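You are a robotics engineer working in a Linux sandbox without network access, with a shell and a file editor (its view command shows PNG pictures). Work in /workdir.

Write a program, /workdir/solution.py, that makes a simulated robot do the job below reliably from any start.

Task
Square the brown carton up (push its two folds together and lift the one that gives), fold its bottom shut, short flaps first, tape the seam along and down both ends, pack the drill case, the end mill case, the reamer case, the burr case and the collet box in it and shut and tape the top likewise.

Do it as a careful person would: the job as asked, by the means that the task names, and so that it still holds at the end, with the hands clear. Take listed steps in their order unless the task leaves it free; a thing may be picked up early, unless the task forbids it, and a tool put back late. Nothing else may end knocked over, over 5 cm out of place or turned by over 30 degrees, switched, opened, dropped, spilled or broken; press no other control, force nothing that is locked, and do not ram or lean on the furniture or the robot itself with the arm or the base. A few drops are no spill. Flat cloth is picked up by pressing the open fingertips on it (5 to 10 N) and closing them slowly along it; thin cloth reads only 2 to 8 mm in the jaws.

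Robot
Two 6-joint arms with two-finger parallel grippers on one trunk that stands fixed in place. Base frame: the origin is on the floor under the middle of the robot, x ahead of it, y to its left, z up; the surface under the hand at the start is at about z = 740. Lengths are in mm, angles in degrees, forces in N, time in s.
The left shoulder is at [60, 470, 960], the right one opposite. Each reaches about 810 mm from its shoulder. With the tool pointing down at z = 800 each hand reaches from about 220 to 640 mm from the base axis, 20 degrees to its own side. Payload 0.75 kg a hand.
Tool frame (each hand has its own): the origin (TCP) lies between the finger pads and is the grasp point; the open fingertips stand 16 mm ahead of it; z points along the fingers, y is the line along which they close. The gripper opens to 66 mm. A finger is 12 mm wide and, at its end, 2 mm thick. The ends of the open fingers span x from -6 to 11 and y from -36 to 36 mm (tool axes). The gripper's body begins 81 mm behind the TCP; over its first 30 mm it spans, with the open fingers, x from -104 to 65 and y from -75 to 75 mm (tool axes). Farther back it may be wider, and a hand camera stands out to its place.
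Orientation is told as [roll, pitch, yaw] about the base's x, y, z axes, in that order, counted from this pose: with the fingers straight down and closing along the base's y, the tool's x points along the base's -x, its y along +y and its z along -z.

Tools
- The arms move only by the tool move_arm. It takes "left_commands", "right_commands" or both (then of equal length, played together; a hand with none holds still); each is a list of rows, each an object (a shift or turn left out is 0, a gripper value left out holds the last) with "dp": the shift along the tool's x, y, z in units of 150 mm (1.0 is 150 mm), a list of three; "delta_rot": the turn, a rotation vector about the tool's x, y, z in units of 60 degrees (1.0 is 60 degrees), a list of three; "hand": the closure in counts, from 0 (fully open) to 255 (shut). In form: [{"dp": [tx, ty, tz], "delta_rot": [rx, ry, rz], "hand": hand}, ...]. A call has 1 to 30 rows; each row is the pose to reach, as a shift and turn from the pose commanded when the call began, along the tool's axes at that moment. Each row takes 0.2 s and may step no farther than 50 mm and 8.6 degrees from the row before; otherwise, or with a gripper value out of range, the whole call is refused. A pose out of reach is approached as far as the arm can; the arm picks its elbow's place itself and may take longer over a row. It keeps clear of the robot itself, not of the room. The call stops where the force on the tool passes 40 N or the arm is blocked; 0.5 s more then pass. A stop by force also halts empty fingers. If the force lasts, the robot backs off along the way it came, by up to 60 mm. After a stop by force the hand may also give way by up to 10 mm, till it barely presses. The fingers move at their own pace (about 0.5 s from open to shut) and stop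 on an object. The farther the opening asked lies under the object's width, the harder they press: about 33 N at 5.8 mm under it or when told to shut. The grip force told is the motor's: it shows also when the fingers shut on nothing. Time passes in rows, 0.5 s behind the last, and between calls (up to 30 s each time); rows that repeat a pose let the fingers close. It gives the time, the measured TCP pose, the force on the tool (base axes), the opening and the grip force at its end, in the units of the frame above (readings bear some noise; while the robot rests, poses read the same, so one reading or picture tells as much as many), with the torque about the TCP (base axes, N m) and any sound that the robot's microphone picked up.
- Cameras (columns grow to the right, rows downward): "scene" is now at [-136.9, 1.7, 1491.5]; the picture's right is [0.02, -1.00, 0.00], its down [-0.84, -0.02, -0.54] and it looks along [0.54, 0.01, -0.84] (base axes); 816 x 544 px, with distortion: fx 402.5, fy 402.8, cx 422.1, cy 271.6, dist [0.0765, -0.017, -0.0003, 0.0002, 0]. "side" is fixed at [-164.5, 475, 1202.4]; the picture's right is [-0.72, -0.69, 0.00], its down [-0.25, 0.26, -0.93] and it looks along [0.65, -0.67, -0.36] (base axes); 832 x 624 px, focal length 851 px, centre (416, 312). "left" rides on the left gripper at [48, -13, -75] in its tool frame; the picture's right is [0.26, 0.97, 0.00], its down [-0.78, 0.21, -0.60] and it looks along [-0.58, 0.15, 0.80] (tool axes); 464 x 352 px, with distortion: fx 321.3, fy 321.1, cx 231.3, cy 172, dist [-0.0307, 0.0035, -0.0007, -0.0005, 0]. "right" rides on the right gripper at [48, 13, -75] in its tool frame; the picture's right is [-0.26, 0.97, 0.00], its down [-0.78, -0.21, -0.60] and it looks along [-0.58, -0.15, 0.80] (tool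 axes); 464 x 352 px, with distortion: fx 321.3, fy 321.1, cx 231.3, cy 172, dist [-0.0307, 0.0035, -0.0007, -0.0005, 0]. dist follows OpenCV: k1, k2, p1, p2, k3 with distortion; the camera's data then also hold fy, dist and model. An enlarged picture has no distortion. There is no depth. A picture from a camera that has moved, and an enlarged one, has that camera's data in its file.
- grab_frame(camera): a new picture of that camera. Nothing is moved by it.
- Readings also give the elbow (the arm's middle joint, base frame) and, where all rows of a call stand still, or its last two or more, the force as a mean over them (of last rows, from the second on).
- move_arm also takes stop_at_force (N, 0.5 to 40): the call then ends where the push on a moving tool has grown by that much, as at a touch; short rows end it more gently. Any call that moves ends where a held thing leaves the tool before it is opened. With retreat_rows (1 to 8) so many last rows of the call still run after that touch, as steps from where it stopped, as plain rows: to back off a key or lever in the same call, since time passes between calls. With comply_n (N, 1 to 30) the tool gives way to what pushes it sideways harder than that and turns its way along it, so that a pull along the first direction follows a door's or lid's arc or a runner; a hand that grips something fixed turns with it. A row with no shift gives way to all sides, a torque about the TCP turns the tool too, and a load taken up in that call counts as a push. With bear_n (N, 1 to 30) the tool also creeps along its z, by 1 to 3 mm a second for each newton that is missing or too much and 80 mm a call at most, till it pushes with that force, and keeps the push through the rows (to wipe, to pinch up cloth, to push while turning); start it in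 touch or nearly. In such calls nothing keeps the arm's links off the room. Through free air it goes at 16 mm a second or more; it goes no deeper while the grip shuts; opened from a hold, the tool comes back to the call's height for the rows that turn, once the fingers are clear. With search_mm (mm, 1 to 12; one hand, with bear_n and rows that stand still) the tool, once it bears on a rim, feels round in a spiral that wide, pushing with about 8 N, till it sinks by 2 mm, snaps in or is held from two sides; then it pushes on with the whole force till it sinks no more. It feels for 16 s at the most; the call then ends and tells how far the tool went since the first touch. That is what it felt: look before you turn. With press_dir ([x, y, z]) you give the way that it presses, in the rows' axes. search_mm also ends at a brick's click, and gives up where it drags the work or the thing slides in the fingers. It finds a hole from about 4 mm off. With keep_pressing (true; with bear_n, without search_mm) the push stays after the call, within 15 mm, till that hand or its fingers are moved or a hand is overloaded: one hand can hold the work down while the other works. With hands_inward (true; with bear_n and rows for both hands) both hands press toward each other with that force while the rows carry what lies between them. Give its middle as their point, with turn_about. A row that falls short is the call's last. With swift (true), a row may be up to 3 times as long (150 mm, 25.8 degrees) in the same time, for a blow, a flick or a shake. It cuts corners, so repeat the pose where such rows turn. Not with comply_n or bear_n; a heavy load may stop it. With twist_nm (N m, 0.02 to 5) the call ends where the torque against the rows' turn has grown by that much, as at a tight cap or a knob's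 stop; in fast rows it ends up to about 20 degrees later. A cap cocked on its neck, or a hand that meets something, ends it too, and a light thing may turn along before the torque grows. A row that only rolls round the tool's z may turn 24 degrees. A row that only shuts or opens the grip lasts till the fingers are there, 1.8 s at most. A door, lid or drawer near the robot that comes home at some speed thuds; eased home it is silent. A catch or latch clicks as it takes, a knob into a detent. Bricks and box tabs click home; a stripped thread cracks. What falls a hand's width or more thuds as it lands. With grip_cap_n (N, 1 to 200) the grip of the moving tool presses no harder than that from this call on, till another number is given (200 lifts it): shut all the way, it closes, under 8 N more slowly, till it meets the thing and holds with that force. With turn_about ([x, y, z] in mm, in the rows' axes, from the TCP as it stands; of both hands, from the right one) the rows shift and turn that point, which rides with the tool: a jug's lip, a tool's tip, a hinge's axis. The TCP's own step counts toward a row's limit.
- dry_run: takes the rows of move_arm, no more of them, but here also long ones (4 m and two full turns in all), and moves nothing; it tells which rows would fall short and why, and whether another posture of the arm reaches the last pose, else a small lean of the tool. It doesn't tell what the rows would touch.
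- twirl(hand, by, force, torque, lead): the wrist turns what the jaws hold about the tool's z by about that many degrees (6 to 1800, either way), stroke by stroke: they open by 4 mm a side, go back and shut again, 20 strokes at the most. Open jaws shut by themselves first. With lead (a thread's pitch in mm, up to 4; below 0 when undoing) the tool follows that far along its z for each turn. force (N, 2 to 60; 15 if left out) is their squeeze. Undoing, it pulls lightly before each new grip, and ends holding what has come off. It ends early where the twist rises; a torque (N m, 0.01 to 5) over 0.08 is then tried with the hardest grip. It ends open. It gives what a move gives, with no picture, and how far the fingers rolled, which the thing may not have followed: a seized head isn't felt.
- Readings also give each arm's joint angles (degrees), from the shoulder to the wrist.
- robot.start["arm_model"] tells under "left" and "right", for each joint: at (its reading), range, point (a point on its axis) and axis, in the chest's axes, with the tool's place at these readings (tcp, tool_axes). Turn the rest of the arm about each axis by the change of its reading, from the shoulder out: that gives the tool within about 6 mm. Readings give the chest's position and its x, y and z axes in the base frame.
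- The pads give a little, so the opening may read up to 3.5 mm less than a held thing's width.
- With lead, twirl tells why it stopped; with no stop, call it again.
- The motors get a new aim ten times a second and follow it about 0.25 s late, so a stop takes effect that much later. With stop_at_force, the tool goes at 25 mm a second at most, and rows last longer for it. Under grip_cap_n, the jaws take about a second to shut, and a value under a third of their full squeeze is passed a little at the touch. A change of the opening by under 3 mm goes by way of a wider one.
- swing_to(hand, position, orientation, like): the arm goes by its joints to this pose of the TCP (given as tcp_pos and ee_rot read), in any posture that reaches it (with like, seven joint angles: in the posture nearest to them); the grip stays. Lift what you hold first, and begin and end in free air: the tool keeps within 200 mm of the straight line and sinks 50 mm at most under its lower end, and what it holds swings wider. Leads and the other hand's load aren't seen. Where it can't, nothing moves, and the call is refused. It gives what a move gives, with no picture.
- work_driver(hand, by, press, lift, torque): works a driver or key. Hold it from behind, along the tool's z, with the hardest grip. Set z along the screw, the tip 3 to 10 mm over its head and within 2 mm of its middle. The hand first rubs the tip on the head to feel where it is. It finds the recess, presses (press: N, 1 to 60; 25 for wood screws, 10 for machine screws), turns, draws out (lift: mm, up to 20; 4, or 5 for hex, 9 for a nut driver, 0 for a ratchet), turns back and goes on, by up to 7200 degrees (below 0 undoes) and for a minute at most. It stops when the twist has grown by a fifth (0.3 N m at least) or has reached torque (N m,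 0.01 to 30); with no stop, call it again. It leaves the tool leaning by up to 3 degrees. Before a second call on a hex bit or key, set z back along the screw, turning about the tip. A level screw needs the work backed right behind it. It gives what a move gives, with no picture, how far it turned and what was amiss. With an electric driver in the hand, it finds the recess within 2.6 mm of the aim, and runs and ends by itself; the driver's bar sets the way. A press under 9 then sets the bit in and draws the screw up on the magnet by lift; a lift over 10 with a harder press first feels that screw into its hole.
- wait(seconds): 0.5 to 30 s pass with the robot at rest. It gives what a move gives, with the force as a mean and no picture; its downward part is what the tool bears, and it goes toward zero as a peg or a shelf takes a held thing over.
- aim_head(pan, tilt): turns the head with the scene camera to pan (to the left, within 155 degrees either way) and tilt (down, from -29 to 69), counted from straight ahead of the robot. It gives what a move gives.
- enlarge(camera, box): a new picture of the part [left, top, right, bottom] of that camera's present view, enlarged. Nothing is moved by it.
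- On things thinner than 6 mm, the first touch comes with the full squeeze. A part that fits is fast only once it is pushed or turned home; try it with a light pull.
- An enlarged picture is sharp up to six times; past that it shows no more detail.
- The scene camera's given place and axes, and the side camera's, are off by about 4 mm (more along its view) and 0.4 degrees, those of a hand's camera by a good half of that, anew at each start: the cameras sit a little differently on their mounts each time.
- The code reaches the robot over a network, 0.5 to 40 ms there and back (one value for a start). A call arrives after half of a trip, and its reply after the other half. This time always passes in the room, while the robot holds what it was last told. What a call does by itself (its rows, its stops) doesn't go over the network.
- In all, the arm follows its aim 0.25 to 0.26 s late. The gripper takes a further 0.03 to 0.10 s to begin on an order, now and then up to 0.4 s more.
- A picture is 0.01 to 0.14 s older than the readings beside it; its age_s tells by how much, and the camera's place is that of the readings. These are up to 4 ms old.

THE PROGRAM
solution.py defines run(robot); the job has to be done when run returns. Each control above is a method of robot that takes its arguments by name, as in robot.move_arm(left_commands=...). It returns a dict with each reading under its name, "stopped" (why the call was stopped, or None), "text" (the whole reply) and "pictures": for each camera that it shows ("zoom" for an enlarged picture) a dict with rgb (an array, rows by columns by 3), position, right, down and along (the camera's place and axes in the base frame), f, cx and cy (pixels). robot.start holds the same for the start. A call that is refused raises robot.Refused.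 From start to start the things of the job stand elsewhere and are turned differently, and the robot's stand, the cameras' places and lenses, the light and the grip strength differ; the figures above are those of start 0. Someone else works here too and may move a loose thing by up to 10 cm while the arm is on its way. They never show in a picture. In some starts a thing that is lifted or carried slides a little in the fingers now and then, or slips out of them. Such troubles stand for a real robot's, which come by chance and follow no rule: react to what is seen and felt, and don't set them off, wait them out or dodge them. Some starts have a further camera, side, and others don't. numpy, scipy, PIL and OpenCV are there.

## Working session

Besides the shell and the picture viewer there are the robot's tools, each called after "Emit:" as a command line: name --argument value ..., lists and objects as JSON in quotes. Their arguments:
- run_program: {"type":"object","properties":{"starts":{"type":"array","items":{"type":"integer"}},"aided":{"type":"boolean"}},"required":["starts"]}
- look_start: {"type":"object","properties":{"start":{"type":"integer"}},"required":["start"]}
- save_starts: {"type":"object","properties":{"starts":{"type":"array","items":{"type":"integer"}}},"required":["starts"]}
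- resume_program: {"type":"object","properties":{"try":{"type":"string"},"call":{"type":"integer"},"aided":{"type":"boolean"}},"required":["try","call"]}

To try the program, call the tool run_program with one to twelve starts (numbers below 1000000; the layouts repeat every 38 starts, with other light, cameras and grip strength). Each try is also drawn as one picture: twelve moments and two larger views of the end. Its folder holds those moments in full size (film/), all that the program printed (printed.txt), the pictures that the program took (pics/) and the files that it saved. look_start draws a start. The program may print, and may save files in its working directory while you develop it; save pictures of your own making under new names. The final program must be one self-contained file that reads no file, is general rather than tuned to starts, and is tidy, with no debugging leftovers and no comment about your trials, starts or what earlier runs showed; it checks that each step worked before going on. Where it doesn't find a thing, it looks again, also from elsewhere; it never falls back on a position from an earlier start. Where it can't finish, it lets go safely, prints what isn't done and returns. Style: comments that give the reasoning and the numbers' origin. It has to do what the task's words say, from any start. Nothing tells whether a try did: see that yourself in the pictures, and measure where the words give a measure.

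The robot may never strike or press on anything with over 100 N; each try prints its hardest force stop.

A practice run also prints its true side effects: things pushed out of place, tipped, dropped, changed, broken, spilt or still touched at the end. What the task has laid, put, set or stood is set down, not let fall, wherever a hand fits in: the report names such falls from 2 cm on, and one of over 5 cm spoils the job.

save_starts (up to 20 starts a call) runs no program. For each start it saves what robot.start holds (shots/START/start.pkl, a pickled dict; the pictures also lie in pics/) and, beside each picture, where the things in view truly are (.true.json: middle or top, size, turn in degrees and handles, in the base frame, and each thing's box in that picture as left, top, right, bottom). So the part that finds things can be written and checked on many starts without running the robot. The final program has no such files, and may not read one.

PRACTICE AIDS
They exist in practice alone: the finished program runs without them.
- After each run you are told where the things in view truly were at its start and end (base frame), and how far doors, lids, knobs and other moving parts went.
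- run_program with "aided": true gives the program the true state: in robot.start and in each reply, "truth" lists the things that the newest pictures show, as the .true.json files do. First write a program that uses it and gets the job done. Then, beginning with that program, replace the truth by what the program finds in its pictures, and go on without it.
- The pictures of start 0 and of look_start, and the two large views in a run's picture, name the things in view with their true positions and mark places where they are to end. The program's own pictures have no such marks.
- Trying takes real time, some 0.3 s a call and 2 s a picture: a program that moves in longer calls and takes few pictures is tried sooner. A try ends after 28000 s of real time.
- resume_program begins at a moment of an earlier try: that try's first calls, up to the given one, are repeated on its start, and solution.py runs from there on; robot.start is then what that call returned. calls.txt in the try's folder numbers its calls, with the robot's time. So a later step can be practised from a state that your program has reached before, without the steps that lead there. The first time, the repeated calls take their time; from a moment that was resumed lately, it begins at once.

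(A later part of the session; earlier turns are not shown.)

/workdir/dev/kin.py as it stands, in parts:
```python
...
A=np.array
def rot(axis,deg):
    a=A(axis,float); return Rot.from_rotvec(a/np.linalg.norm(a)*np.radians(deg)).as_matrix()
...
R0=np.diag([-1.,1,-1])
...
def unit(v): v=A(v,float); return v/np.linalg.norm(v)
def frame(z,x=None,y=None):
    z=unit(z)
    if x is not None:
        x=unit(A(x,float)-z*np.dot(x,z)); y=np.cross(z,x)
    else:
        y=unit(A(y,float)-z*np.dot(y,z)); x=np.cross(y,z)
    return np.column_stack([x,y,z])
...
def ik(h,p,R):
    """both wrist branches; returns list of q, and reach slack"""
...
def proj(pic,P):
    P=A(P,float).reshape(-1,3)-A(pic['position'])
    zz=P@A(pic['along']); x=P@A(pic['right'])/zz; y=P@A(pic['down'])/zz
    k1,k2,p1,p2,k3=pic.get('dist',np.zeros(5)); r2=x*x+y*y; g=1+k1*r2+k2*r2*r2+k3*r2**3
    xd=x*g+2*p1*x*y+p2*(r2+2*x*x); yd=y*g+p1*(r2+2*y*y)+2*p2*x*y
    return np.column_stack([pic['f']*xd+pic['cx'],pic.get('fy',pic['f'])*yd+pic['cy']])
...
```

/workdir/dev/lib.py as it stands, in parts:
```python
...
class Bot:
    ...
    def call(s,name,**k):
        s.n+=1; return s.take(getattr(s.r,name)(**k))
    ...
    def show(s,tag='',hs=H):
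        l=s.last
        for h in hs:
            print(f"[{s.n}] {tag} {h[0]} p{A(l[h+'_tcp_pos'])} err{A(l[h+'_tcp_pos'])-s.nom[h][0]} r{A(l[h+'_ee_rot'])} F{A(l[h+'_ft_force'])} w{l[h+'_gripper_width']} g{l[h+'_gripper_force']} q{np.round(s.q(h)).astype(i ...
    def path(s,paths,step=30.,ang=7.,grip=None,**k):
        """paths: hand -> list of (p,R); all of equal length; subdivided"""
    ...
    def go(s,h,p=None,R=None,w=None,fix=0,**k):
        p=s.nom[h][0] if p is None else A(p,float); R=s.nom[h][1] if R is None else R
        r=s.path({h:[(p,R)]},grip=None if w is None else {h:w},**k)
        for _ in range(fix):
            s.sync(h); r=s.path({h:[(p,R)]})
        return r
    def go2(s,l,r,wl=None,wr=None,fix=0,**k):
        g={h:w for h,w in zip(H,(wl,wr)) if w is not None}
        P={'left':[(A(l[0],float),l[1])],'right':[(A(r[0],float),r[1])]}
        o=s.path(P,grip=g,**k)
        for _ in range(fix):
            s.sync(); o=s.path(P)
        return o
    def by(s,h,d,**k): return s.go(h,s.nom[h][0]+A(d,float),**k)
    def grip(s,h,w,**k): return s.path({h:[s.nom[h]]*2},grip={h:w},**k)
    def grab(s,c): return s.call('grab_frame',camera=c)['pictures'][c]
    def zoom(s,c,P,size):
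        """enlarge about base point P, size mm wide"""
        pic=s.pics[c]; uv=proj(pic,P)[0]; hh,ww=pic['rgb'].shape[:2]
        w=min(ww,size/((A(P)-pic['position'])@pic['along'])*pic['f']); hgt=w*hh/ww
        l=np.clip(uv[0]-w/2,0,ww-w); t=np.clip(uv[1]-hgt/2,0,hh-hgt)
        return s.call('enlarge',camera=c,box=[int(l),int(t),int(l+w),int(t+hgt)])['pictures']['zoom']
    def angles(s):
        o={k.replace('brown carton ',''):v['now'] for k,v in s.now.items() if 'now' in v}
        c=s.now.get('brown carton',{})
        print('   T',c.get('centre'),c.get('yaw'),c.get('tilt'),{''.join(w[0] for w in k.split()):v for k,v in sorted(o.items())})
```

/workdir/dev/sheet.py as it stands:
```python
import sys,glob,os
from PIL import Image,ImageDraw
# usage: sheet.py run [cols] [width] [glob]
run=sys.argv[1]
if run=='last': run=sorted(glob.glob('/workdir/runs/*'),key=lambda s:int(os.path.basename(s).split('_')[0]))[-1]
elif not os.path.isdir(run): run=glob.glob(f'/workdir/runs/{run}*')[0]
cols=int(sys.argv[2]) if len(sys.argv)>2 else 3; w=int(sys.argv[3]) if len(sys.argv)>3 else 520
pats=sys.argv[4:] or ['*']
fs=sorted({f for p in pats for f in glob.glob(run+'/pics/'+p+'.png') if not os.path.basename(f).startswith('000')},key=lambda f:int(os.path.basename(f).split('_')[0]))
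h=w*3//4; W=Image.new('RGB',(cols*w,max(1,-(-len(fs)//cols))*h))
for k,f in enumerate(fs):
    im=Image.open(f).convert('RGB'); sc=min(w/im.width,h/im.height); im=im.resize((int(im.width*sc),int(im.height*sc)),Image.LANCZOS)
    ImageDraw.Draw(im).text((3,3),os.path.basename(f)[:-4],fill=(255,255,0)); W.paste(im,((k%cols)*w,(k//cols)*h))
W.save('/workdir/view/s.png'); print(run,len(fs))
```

View /workdir/view/s.png

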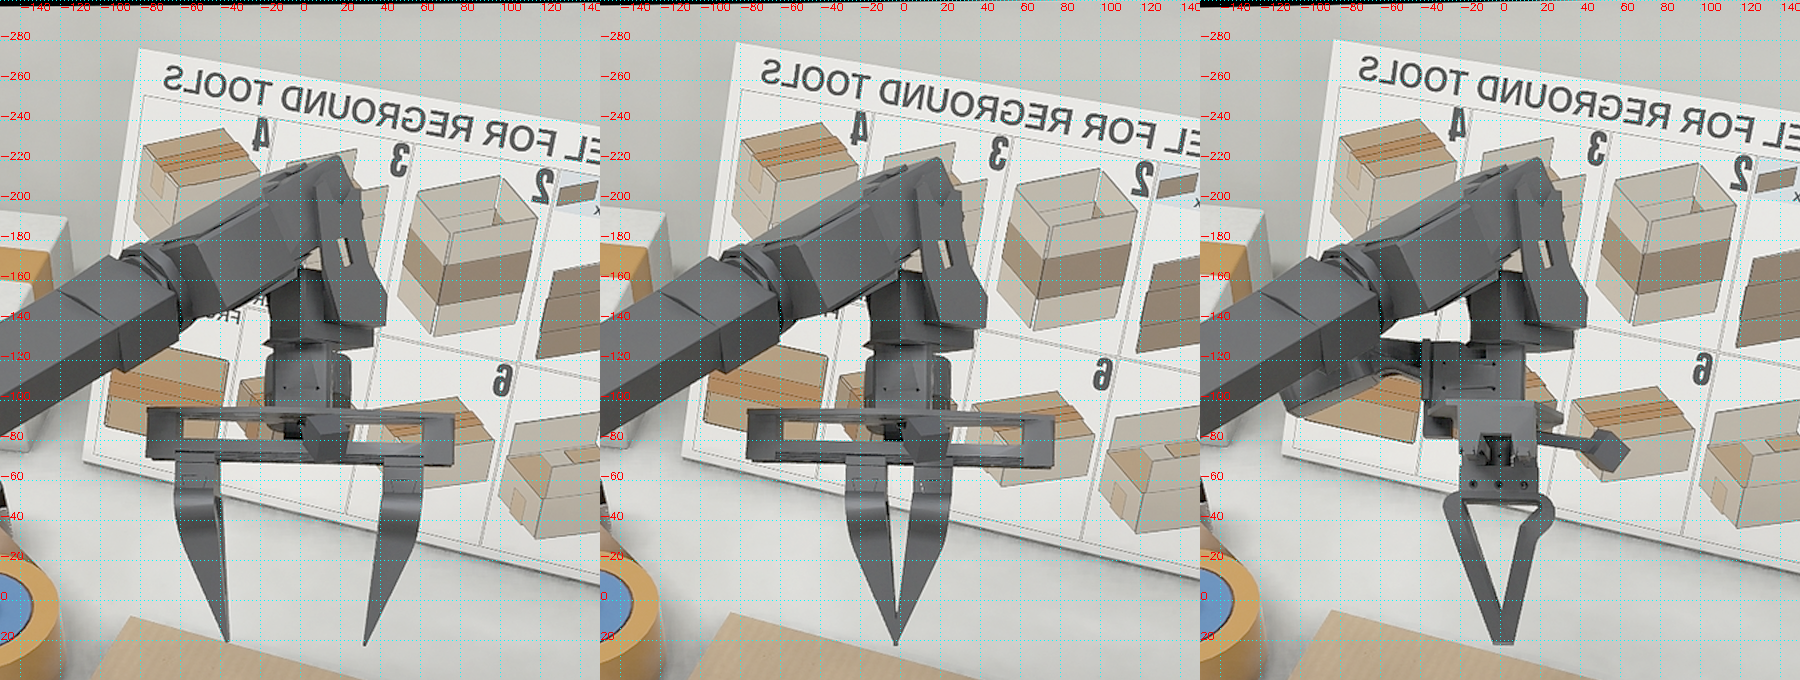

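```bash
cd /workdir; cat > solution.py <<'E'
import sys,os; sys.path.insert(0,'/workdir/dev')
from lib import *
def gun(b):
    b.grab('scene'); g=b.now.get('blue tape gun'); print('   G',g and {k:g[k] for k in g if k not in('name','box','size')}); 
def run(robot):
    b=Bot(robot)
    b.go('left',(300,300,1075))
    b.call('aim_head',pan=-35,tilt=42)
    G=rot(Z,9); c=A([499,-613,769.])
    p=c+G@A([-55,-17.5,-2]); R=G@R0
    b.go('right',p+100*Z,R,fix=1); b.go('right',p,R,fix=1); b.show(hs=['right']); gun(b)
    b.grip('right',0); b.show(hs=['right']); gun(b); b.grab('right')
    b.by('right',(0,0,150),step=15); b.show(hs=['right']); gun(b); b.grab('right')
    b.zoom('side',p+150*Z+40*X,450)
    R=frame(X,x=Z)
    print(ik('right',A([450,-400,1050]),R))
    b.go('right',(450,-400,1050),R,step=15,ang=4); b.show(hs=['right']); gun(b); b.grab('right')
    b.zoom('side',(450,-400,900),600)
E
cat > dev/q.sh <<'E'
cd /workdir; python3 dev/sheet.py last "$@"
E
```

```text
(no output)
```

Emit:
run_program --starts '[0]' --aided true

```text
start 0: the program ran to its end; ended at 24 s after 19 calls; force stops 0; side effects: pk gun is still touched; picture: runs/006_start0/film.png
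truly, at the start (base frame, mm): brown carton middle [445.0, -277.0, 742.0], turned -82.0 degrees; drill case middle [347.0, -48.0, 751.0], turned 27.0 degrees; brown carton inside top [404.0, -283.0, 818.0], turned -82.0 degrees; end mill case middle [417.0, 79.0, 752.0], turned -27.0 degrees; reamer case middle [510.0, -49.0, 753.0], turned 66.0 degrees; burr case middle [599.0, 130.0, 750.0], turned 26.0 degrees; collet box middle [475.0, 209.0, 764.0], turned -87.0 degrees; brown carton left wall middle [442.0, -252.0, 748.0], turned to 2.0 degrees (shut 90.0, open 0.0); brown carton left bottom flap middle [360.0, -264.0, 748.0], turned to 0.0 degrees (shut 90.0, open 0.0); brown carton front bottom flap middle [360.0, -289.0, 742.0], turned to 0.0 degrees (shut 90.0, open 0.0); brown carton left top flap middle [523.0, -241.0, 748.0], turned to 0.0 degrees (shut 90.0, open 0.0); brown carton front top flap middle [531.0, -265.0, 742.0], turned to 0.0 degrees (shut 90.0, open 0.0); brown carton back wall middle [466.0, -426.0, 751.0], turned to 178.0 degrees (shut 90.0, open 0.0); brown carton back bottom flap middle [381.0, -438.0, 751.0], turned to 0.0 degrees (shut 90.0, open 0.0); brown carton back top flap middle [552.0, -414.0, 751.0], turned to 0.0 degrees (shut 90.0, open 0.0); brown carton right bottom flap middle [388.0, -462.0, 744.0], turned to -0.0 degrees (shut 90.0, open 0.0)
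truly, at the end (base frame, mm): brown carton middle [445.0, -277.0, 742.0], turned -82.0 degrees; drill case middle [347.0, -48.0, 751.0], turned 27.0 degrees; brown carton inside top [404.0, -283.0, 818.0], turned -82.0 degrees; end mill case middle [417.0, 79.0, 752.0], turned -27.0 degrees; reamer case middle [510.0, -49.0, 753.0], turned 66.0 degrees; burr case middle [599.0, 130.0, 750.0], turned 26.0 degrees; collet box middle [475.0, 209.0, 764.0], turned -87.0 degrees; blue tape gun middle [485.0, -405.0, 985.0], turned 0.0 degrees; brown carton back wall middle [466.0, -426.0, 751.0], turned to 178.0 degrees (shut 90.0, open 0.0); brown carton back bottom flap middle [381.0, -438.0, 751.0], turned to 0.0 degrees (shut 90.0, open 0.0); brown carton back top flap middle [552.0, -414.0, 751.0], turned to 0.0 degrees (shut 90.0, open 0.0); brown carton right bottom flap middle [388.0, -462.0, 744.0], turned to -0.0 degrees (shut 90.0, open 0.0); brown carton left wall middle [442.0, -252.0, 748.0], turned to 2.0 degrees (shut 90.0, open 0.0); brown carton front bottom flap middle [360.0, -289.0, 742.0], turned to 0.0 degrees (shut 90.0, open 0.0); brown carton left bottom flap middle [360.0, -264.0, 748.0], turned to 0.0 degrees (shut 90.0, open 0.0); brown carton front top flap middle [531.0, -265.0, 742.0], turned to 0.0 degrees (shut 90.0, open 0.0)
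truly, parts that move: brown carton left wall turns from 90 (shut) to 0 (open) degrees: 2 at the start, 2 to 2 on the way, 2 at the end; brown carton left bottom flap turns from 90 (shut) to 0 (open) degrees: 0 at the start, 0 to 0 on the way, 0 at the end; brown carton front bottom flap turns from 90 (shut) to 0 (open) degrees: 0 at the start, 0 to 0 on the way, 0 at the end; brown carton left top flap turns from 90 (shut) to 0 (open) degrees: 0 at the start, 0 to 0 on the way, 0 at the end; brown carton front top flap turns from 90 (shut) to 0 (open) degrees: 0 at the start, 0 to 0 on the way, 0 at the end; brown carton back wall turns from 90 (shut) to 0 (open) degrees: 178 at the start, 178 to 178 on the way, 178 at the end; brown carton back bottom flap turns from 90 (shut) to 0 (open) degrees: 0 at the start, 0 to 0 on the way, 0 at the end; brown carton back top flap turns from 90 (shut) to 0 (open) degrees: 0 at the start, 0 to 0 on the way, 0 at the end
[6]  r p[ 449.5 -639.8  766.7] err[ 2.1 -0.9 -0.3] r[-0.3 -0.2  9. ] F[-0.1  0.   1.7] w66.1 g0.0 q[-24  33 102   0  44 -32]  
   G {'centre': [499.0, -613.0, 769.0], 'yaw': 9.0, 'tilt': 0, 'foot_top_z': [740.0, 798.0], 'handles': [[409.0, -645.0, 769.0]]}
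[8]  r p[ 448.7 -639.5  766. ] err[ 1.3 -0.6 -1. ] r[-0.2  0.   8.5] F[1.3 0.6 3.3] w21.8 g32.8 q[-24  33 102   0  45 -32]  
   G {'centre': [499.0, -613.0, 769.0], 'yaw': 10.0, 'tilt': 0, 'foot_top_z': [740.0, 798.0], 'handles': [[409.0, -645.0, 769.0]]}
[11]  r p[ 442.3 -636.3  897.8] err[ -5.1   2.6 -19.2] r[1.4 2.6 8.9] F[ 2.3 -0.6 -7.8] w21.8 g32.9 q[-23  19  96   0  68 -32]  
   G {'centre': [485.0, -611.0, 858.0], 'yaw': 10.0, 'tilt': 42, 'foot_top_z': [733.0, 983.0], 'handles': [[420.0, -640.0, 921.0]]}
([array([  20.2,  -12.4,  148.4, -152.9,   49.3,  -18.4]), array([ 20.2, -12.4, 148.4,  27.1, -49.3, 161.6])], np.float64(384.3559727539638))
[16]  r p[ 451.6 -398.9 1036.1] err[  1.6   1.1 -13.9] r[ -5.5  88.2 174.4] F[ 5.7  3.5 -8. ] w21.7 g33.2 q[  20  -10  148 -152   50  -18]  
   G {'centre': [485.0, -405.0, 985.0], 'yaw': 0.0, 'tilt': 127, 'foot_top_z': [843.0, 1127.0], 'handles': [[428.0, -388.0, 1058.0]]}
```

```bash
cd /workdir; python3 dev/sheet.py last 3 500
```

```text
/workdir/runs/006_start0 9
```

View /workdir/view/s.png

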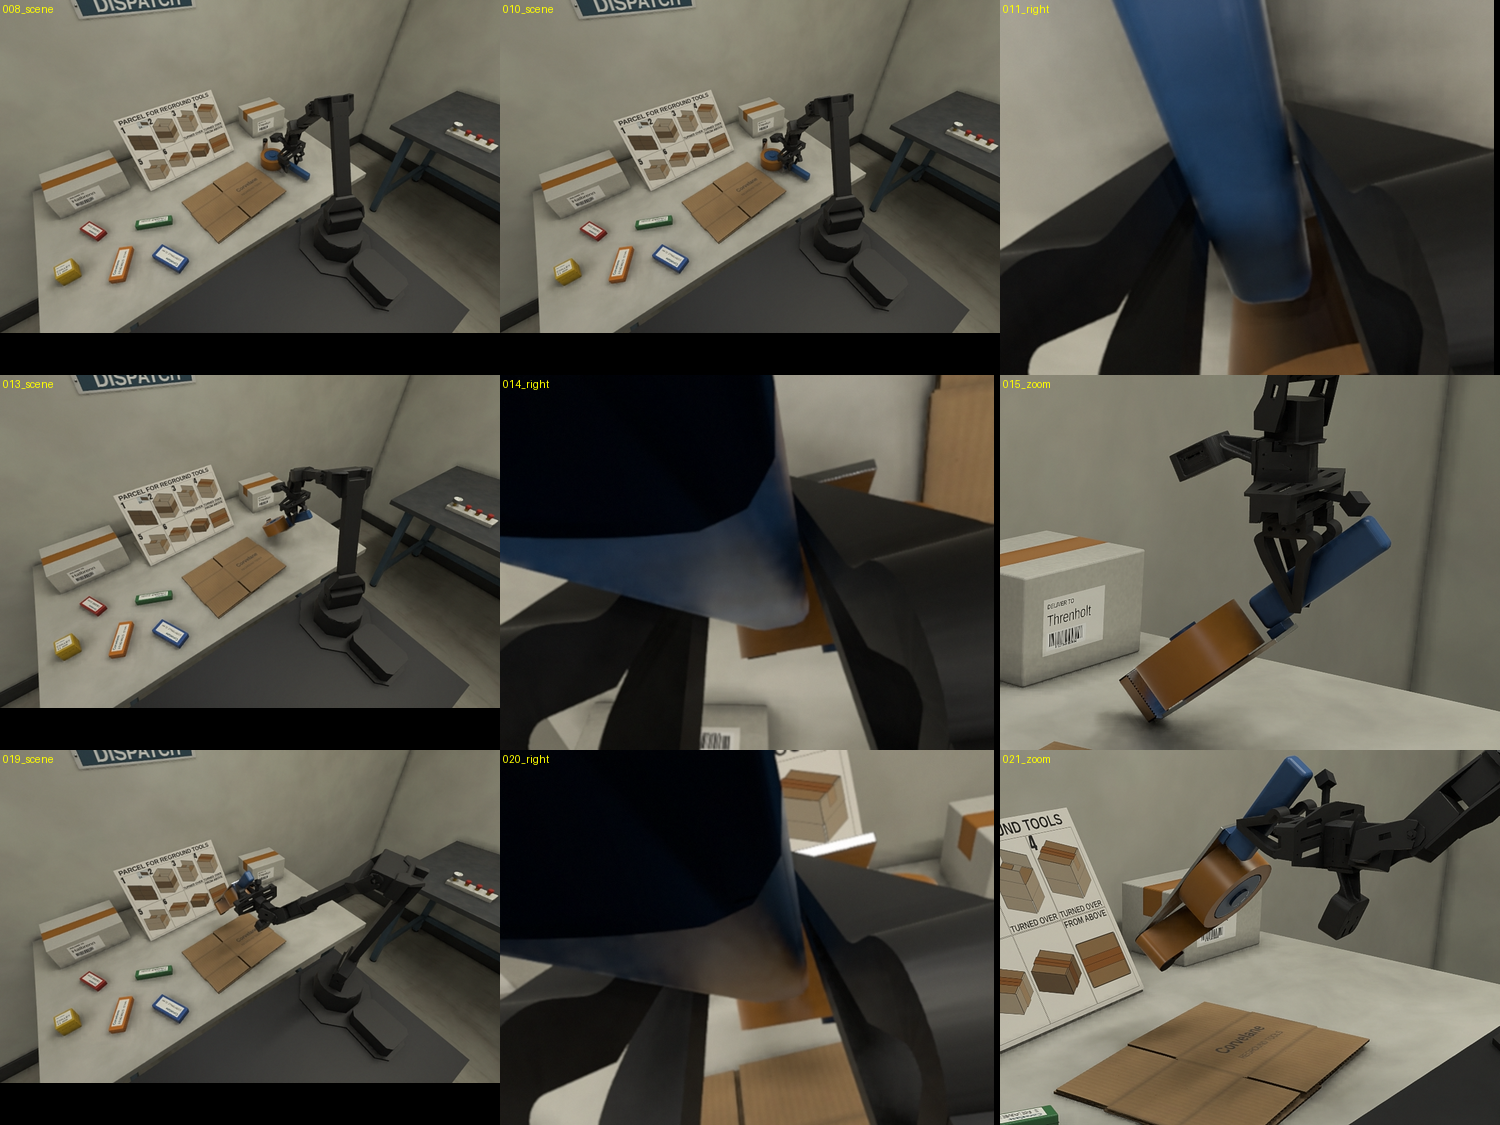

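```bash
cd /workdir; cat >> dev/lib.py <<'E'
def tilt(d,deg,flip=False):
    """tool leaning so that the tips point along horizontal d; big camera mount on top"""
    z=unit(d)*np.sin(np.radians(deg))-Z*np.cos(np.radians(deg))
    x=-(unit(d)*np.cos(np.radians(deg))+Z*np.sin(np.radians(deg)))
    return frame(z,x=-x if flip else x)
def tip(P,R,off=(0,0,16)): return (A(P,float)-R@A(off,float),R)
E
cat > solution.py <<'E'
import sys,os; sys.path.insert(0,'/workdir/dev')
from lib import *
def run(robot):
    b=Bot(robot)
    c=A([435,-74,740.]); bb=rot(Z,-83)@X; a=rot(Z,7)@X
    L=c-102*bb; M=c+100*bb; Rr=c+252*bb
    RL=tilt(bb,25); RR=tilt(-bb,22); o=(-6,0,16)
    b.go2(tip(L-20*bb+80*Z,RL,o),tip(Rr+20*bb+80*Z,RR,o),wl=50,wr=50,fix=1); b.show()
    b.go2(tip(L-20*bb+15*Z,RL,o),tip(Rr+20*bb+15*Z,RR,o),fix=1); b.show()
    b.go2(tip(L-20*bb+2*Z,RL,o),tip(Rr+20*bb+4*Z,RR,o),step=5); b.show()
    b.zoom('side',c+80*bb+50*Z,600)
    for k in (10,25):
        b.go2(tip(L+k*bb+2*Z,RL,o),tip(Rr-k*bb+4*Z,RR,o),step=8); b.show(); b.zoom('side',c+80*bb+50*Z,600); b.angles()
    for ph in (10,20,35,50,70,90):
        P=M+152*(bb*np.cos(np.radians(ph))+Z*np.sin(np.radians(ph)))
        d=unit(P-L)
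        b.go2(tip(L+25*bb+2*Z,tilt(bb,25+ph/6),o),tip(P-25*d+4*Z,tilt(-bb,22+ph/4),o),step=8); b.show(); b.zoom('side',c+80*bb+50*Z,600); b.angles()
E
```

```text
(no output)
```

Emit:
run_program --starts '[3]' --aided true

```text
start 3: the program ran to its end; ended at 23 s after 22 calls; force stops 4, the hardest at 48 N; side effects: none; picture: runs/007_start3/film.png
truly, at the start (base frame, mm): brown carton middle [435.0, -74.0, 742.0], turned -83.0 degrees; drill case middle [443.0, 242.0, 751.0], turned -17.0 degrees; brown carton inside top [394.0, -80.0, 818.0], turned -83.0 degrees; end mill case middle [648.0, 266.0, 752.0], turned 12.0 degrees; reamer case middle [330.0, 166.0, 753.0], turned 176.0 degrees; burr case middle [357.0, 362.0, 750.0], turned 90.0 degrees; collet box middle [486.0, 162.0, 764.0], turned -6.0 degrees; brown carton left bottom flap middle [350.0, -60.0, 748.0], turned to 0.0 degrees (shut 90.0, open 0.0); brown carton front bottom flap middle [350.0, -85.0, 742.0], turned to 0.0 degrees (shut 90.0, open 0.0); brown carton left wall middle [432.0, -49.0, 748.0], turned to 2.0 degrees (shut 90.0, open 0.0); brown carton back bottom flap middle [369.0, -234.0, 751.0], turned to 0.0 degrees (shut 90.0, open 0.0); brown carton left top flap middle [514.0, -39.0, 748.0], turned to 0.0 degrees (shut 90.0, open 0.0); brown carton back wall middle [455.0, -223.0, 751.0], turned to 178.0 degrees (shut 90.0, open 0.0); brown carton front top flap middle [521.0, -63.0, 742.0], turned to 0.0 degrees (shut 90.0, open 0.0); brown carton right bottom flap middle [376.0, -258.0, 744.0], turned to -0.0 degrees (shut 90.0, open 0.0); brown carton right wall middle [458.0, -248.0, 744.0], turned to 2.0 degrees (shut 90.0, open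 0.0)
truly, at the end (base frame, mm): brown carton middle [440.0, -100.0, 742.0], turned -82.0 degrees; drill case middle [443.0, 242.0, 751.0], turned -17.0 degrees; brown carton inside top [398.0, -106.0, 818.0], turned -82.0 degrees; end mill case middle [648.0, 266.0, 752.0], turned 12.0 degrees; reamer case middle [330.0, 166.0, 753.0], turned 176.0 degrees; burr case middle [357.0, 362.0, 750.0], turned 90.0 degrees; collet box middle [486.0, 162.0, 764.0], turned -6.0 degrees; brown carton left wall middle [436.0, -75.0, 748.0], turned to 2.0 degrees (shut 90.0, open 0.0); brown carton left bottom flap middle [355.0, -87.0, 748.0], turned to 0.0 degrees (shut 90.0, open 0.0); brown carton left top flap middle [518.0, -63.0, 748.0], turned to 0.0 degrees (shut 90.0, open 0.0); brown carton front bottom flap middle [354.0, -113.0, 742.0], turned to 0.0 degrees (shut 90.0, open 0.0); brown carton front top flap middle [525.0, -88.0, 742.0], turned to -0.0 degrees (shut 90.0, open 0.0); brown carton back wall middle [461.0, -248.0, 751.0], turned to 178.0 degrees (shut 90.0, open 0.0); brown carton back bottom flap middle [376.0, -261.0, 751.0], turned to 0.0 degrees (shut 90.0, open 0.0); brown carton right wall middle [465.0, -274.0, 744.0], turned to 2.0 degrees (shut 90.0, open 0.0); brown carton back top flap middle [547.0, -236.0, 751.0], turned to 0.0 degrees (shut 90.0, open 0.0)
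truly, parts that move: brown carton left bottom flap turns from 90 (shut) to 0 (open) degrees: 0 at the start, 0 to 0 on the way, 0 at the end; brown carton front bottom flap turns from 90 (shut) to 0 (open) degrees: 0 at the start, 0 to 0 on the way, 0 at the end; brown carton left wall turns from 90 (shut) to 0 (open) degrees: 2 at the start, 2 to 2 on the way, 2 at the end; brown carton back bottom flap turns from 90 (shut) to 0 (open) degrees: 0 at the start, 0 to 0 on the way, 0 at the end; brown carton left top flap turns from 90 (shut) to 0 (open) degrees: 0 at the start, 0 to 0 on the way, 0 at the end; brown carton back wall turns from 90 (shut) to 0 (open) degrees: 178 at the start, 178 to 178 on the way, 178 at the end; brown carton front top flap turns from 90 (shut) to 0 (open) degrees: 0 at the start, 0 to 0 on the way, -0 at the end; brown carton right bottom flap turns from 90 (shut) to 0 (open) degrees: -0 at the start, -0 to 0.1 on the way, 0.1 at the end
lw': 2.0, 'rbf': 0.1, 'rtf': 0.0, 'rw': 2.0}
[11]  l p[424.3  14.5 759.7] err[ 0.2 -0.4  6.1] r[  0.6 -26.9 -83.6] F[-2.4  5.2  4.5] w51.2 g0.2 q[ 46  49  77  28  35 -57]  
[11]  r p[ 464.3 -309.9  773.4] err[ 0.4 -0.8 -7.2] r[  0.2 -24.2  96.8] F[ 5.6  0.9 -4.1] w49.1 g0.0 q[  11   34  103   34   47 -111]  
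   T [440.0, -97.0, 743.0] -82.0 1 {'bbf': 0.0, 'btf': 0.0, 'bw': 178.0, 'lbf': 0.0, 'ltf': 0.0, 'lw': 2.0, 'rbf': 0.1, 'rtf': 0.1, 'rw': 2.0}
[13]  l p[425.1  11.  759.4] err[ 1.1 -4.2  6.2] r[  0.1 -29.1 -82.3] F[ 4.8 -4.5  4.7] w51.1 g0.1 q[ 46  49  78  32  33 -60]  
[13]  r p[ 462.  -303.4  795.8] err[-1.1 -0.4 -8. ] r[  0.3 -26.4  97.4] F[ 4.2  1.1 -4.7] w49.1 g0.0 q[  11   32  103   35   50 -111]  
   T [440.0, -100.0, 742.0] -82.0 0 {'bbf': 0.0, 'btf': 0.0, 'bw': 178.0, 'lbf': 0.0, 'ltf': 0.0, 'lw': 2.0, 'rbf': 0.1, 'rtf': 0.1, 'rw': 2.0}
[15]  l p[425.1  11.3 759.5] err[ 1.1 -4.4  6.8] r[  0.1 -31.4 -82.4] F[ 4.2 -3.5  5.7] w51.2 g0.1 q[ 45  48  80  37  31 -66]  
[15]  r p[ 457.7 -289.7  825.6] err[-3.3 -3.6 -9.8] r[  1.  -30.2  96.6] F[ 1.9  0.1 -4.5] w49.1 g0.1 q[  11   28  103   38   54 -110]  
   T [440.0, -100.0, 742.0] -82.0 0 {'bbf': 0.0, 'btf': 0.0, 'bw': 178.0, 'lbf': 0.0, 'ltf': 0.0, 'lw': 2.0, 'rbf': 0.1, 'rtf': 0.1, 'rw': 2.0}
[17]  l p[425.3  11.8 759.8] err[ 1.4 -4.3  7.7] r[  0.  -34.1 -82.3] F[2.4 0.1 8.8] w51.7 g0.6 q[ 45  48  82  44  30 -73]  
[17]  r p[ 453.4 -264.5  851. ] err[ -4.6  -3.5 -10.2] r[  1.1 -33.9  96.6] F[ 0.4 -0.6 -3.7] w49.1 g0.0 q[  13   26  102   42   57 -109]  
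   T [440.0, -100.0, 742.0] -82.0 0 {'bbf': 0.0, 'btf': 0.0, 'bw': 178.0, 'lbf': 0.0, 'ltf': 0.0, 'lw': 2.0, 'rbf': 0.1, 'rtf': 0.1, 'rw': 2.0}
[19]  l p[425.4  12.2 760.2] err[ 1.5 -4.5  8.9] r[  0.  -37.8 -82.6] F[ 1.4 -0.8  7.8] w51.7 g0.8 q[ 44  48  84  55  28 -84]  
[19]  r p[ 448.6 -221.3  872.2] err[ -4.1  -3.4 -10.9] r[  1.3 -38.7  96.5] F[ 0.1  0.3 -3.2] w49.1 g0.1 q[  17   26  100   47   58 -107]  
   T [440.0, -100.0, 742.0] -82.0 0 {'bbf': 0.0, 'bw': 178.0, 'fbf': 0.0, 'ftf': -0.0, 'lbf': 0.0, 'ltf': 0.0, 'lw': 2.0, 'rbf': 0.1, 'rw': 2.0}
[21]  l p[425.6  12.8 760.5] err[ 1.8 -4.4 10.1] r[  0.1 -40.9 -82.9] F[1.2 0.6 7.2] w51.7 g0.5 q[ 43  48  86  64  28 -94]  
[21]  r p[ 442.6 -172.6  887.7] err[-4.  -3.8 -0.5] r[ -0.4 -44.   97.7] F[-4.9 -1.9  0.9] w49.1 g0.0 q[  22   26   99   54   56 -108]  
   T [440.0, -100.0, 742.0] -82.0 0 {'bbf': 0.0, 'btf': 0.0, 'bw': 178.0, 'fbf': 0.0, 'ftf': -0.0, 'lbf': 0.0, 'ltf': 0.0, 'lw': 2.0, 'rw': 2.0}
```

```bash
cd /workdir; python3 dev/sheet.py last 3 500
```

```text
/workdir/runs/007_start3 9
```

View /workdir/view/s.png

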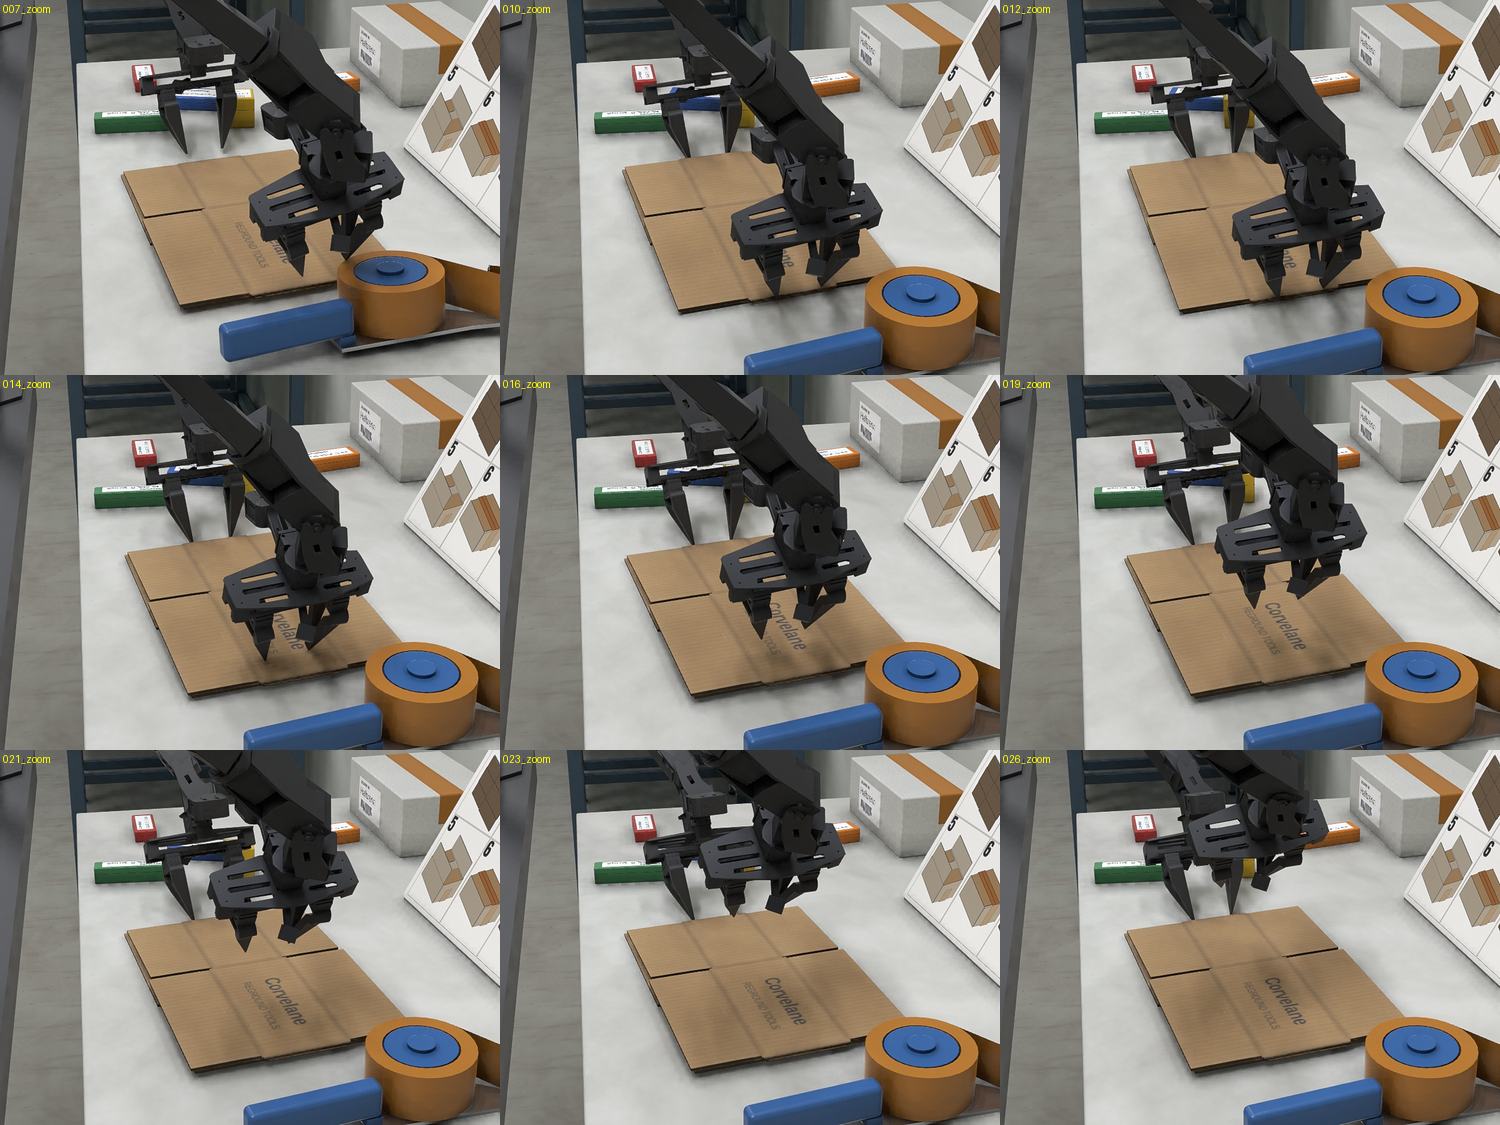

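```bash
cd /workdir/dev; python3 -c "
from kin import *
import pickle,cv2
from PIL import Image
res=3.2
xs=np.arange(1000,100,-res); ys=np.arange(600,-1000,-res)
xx,yy=np.meshgrid(xs,ys,indexing='ij'); ims=[]
for i in range(38):
    pic=pickle.load(open(f'../shots/{i}/start.pkl','rb'))['pictures']['scene']
    uv=proj(pic,np.column_stack([xx.ravel(),yy.ravel(),np.full(xx.size,742)])).astype(np.float32).reshape(*xx.shape,2)
    im=cv2.remap(pic['rgb'],uv[...,0],uv[...,1],cv2.INTER_LINEAR)
    for k in range(200,1000,200): im[int((1000-k)/res),::3]=(0,255,255)
    for k in range(-800,600,200): im[::3,int((600-k)/res)]=(0,255,255) if k else (255,0,0)
    cv2.putText(im,str(i),(3,20),0,0.7,(255,255,0),2); ims.append(im)
ims+= [ims[0]*0]*2
for part in (0,1):
    Image.fromarray(np.vstack([np.hstack(ims[part*20+r*4:part*20+r*4+4]) for r in range(5)])).save(f'../view/all{part}.png')"
```

```text
(no output)
```

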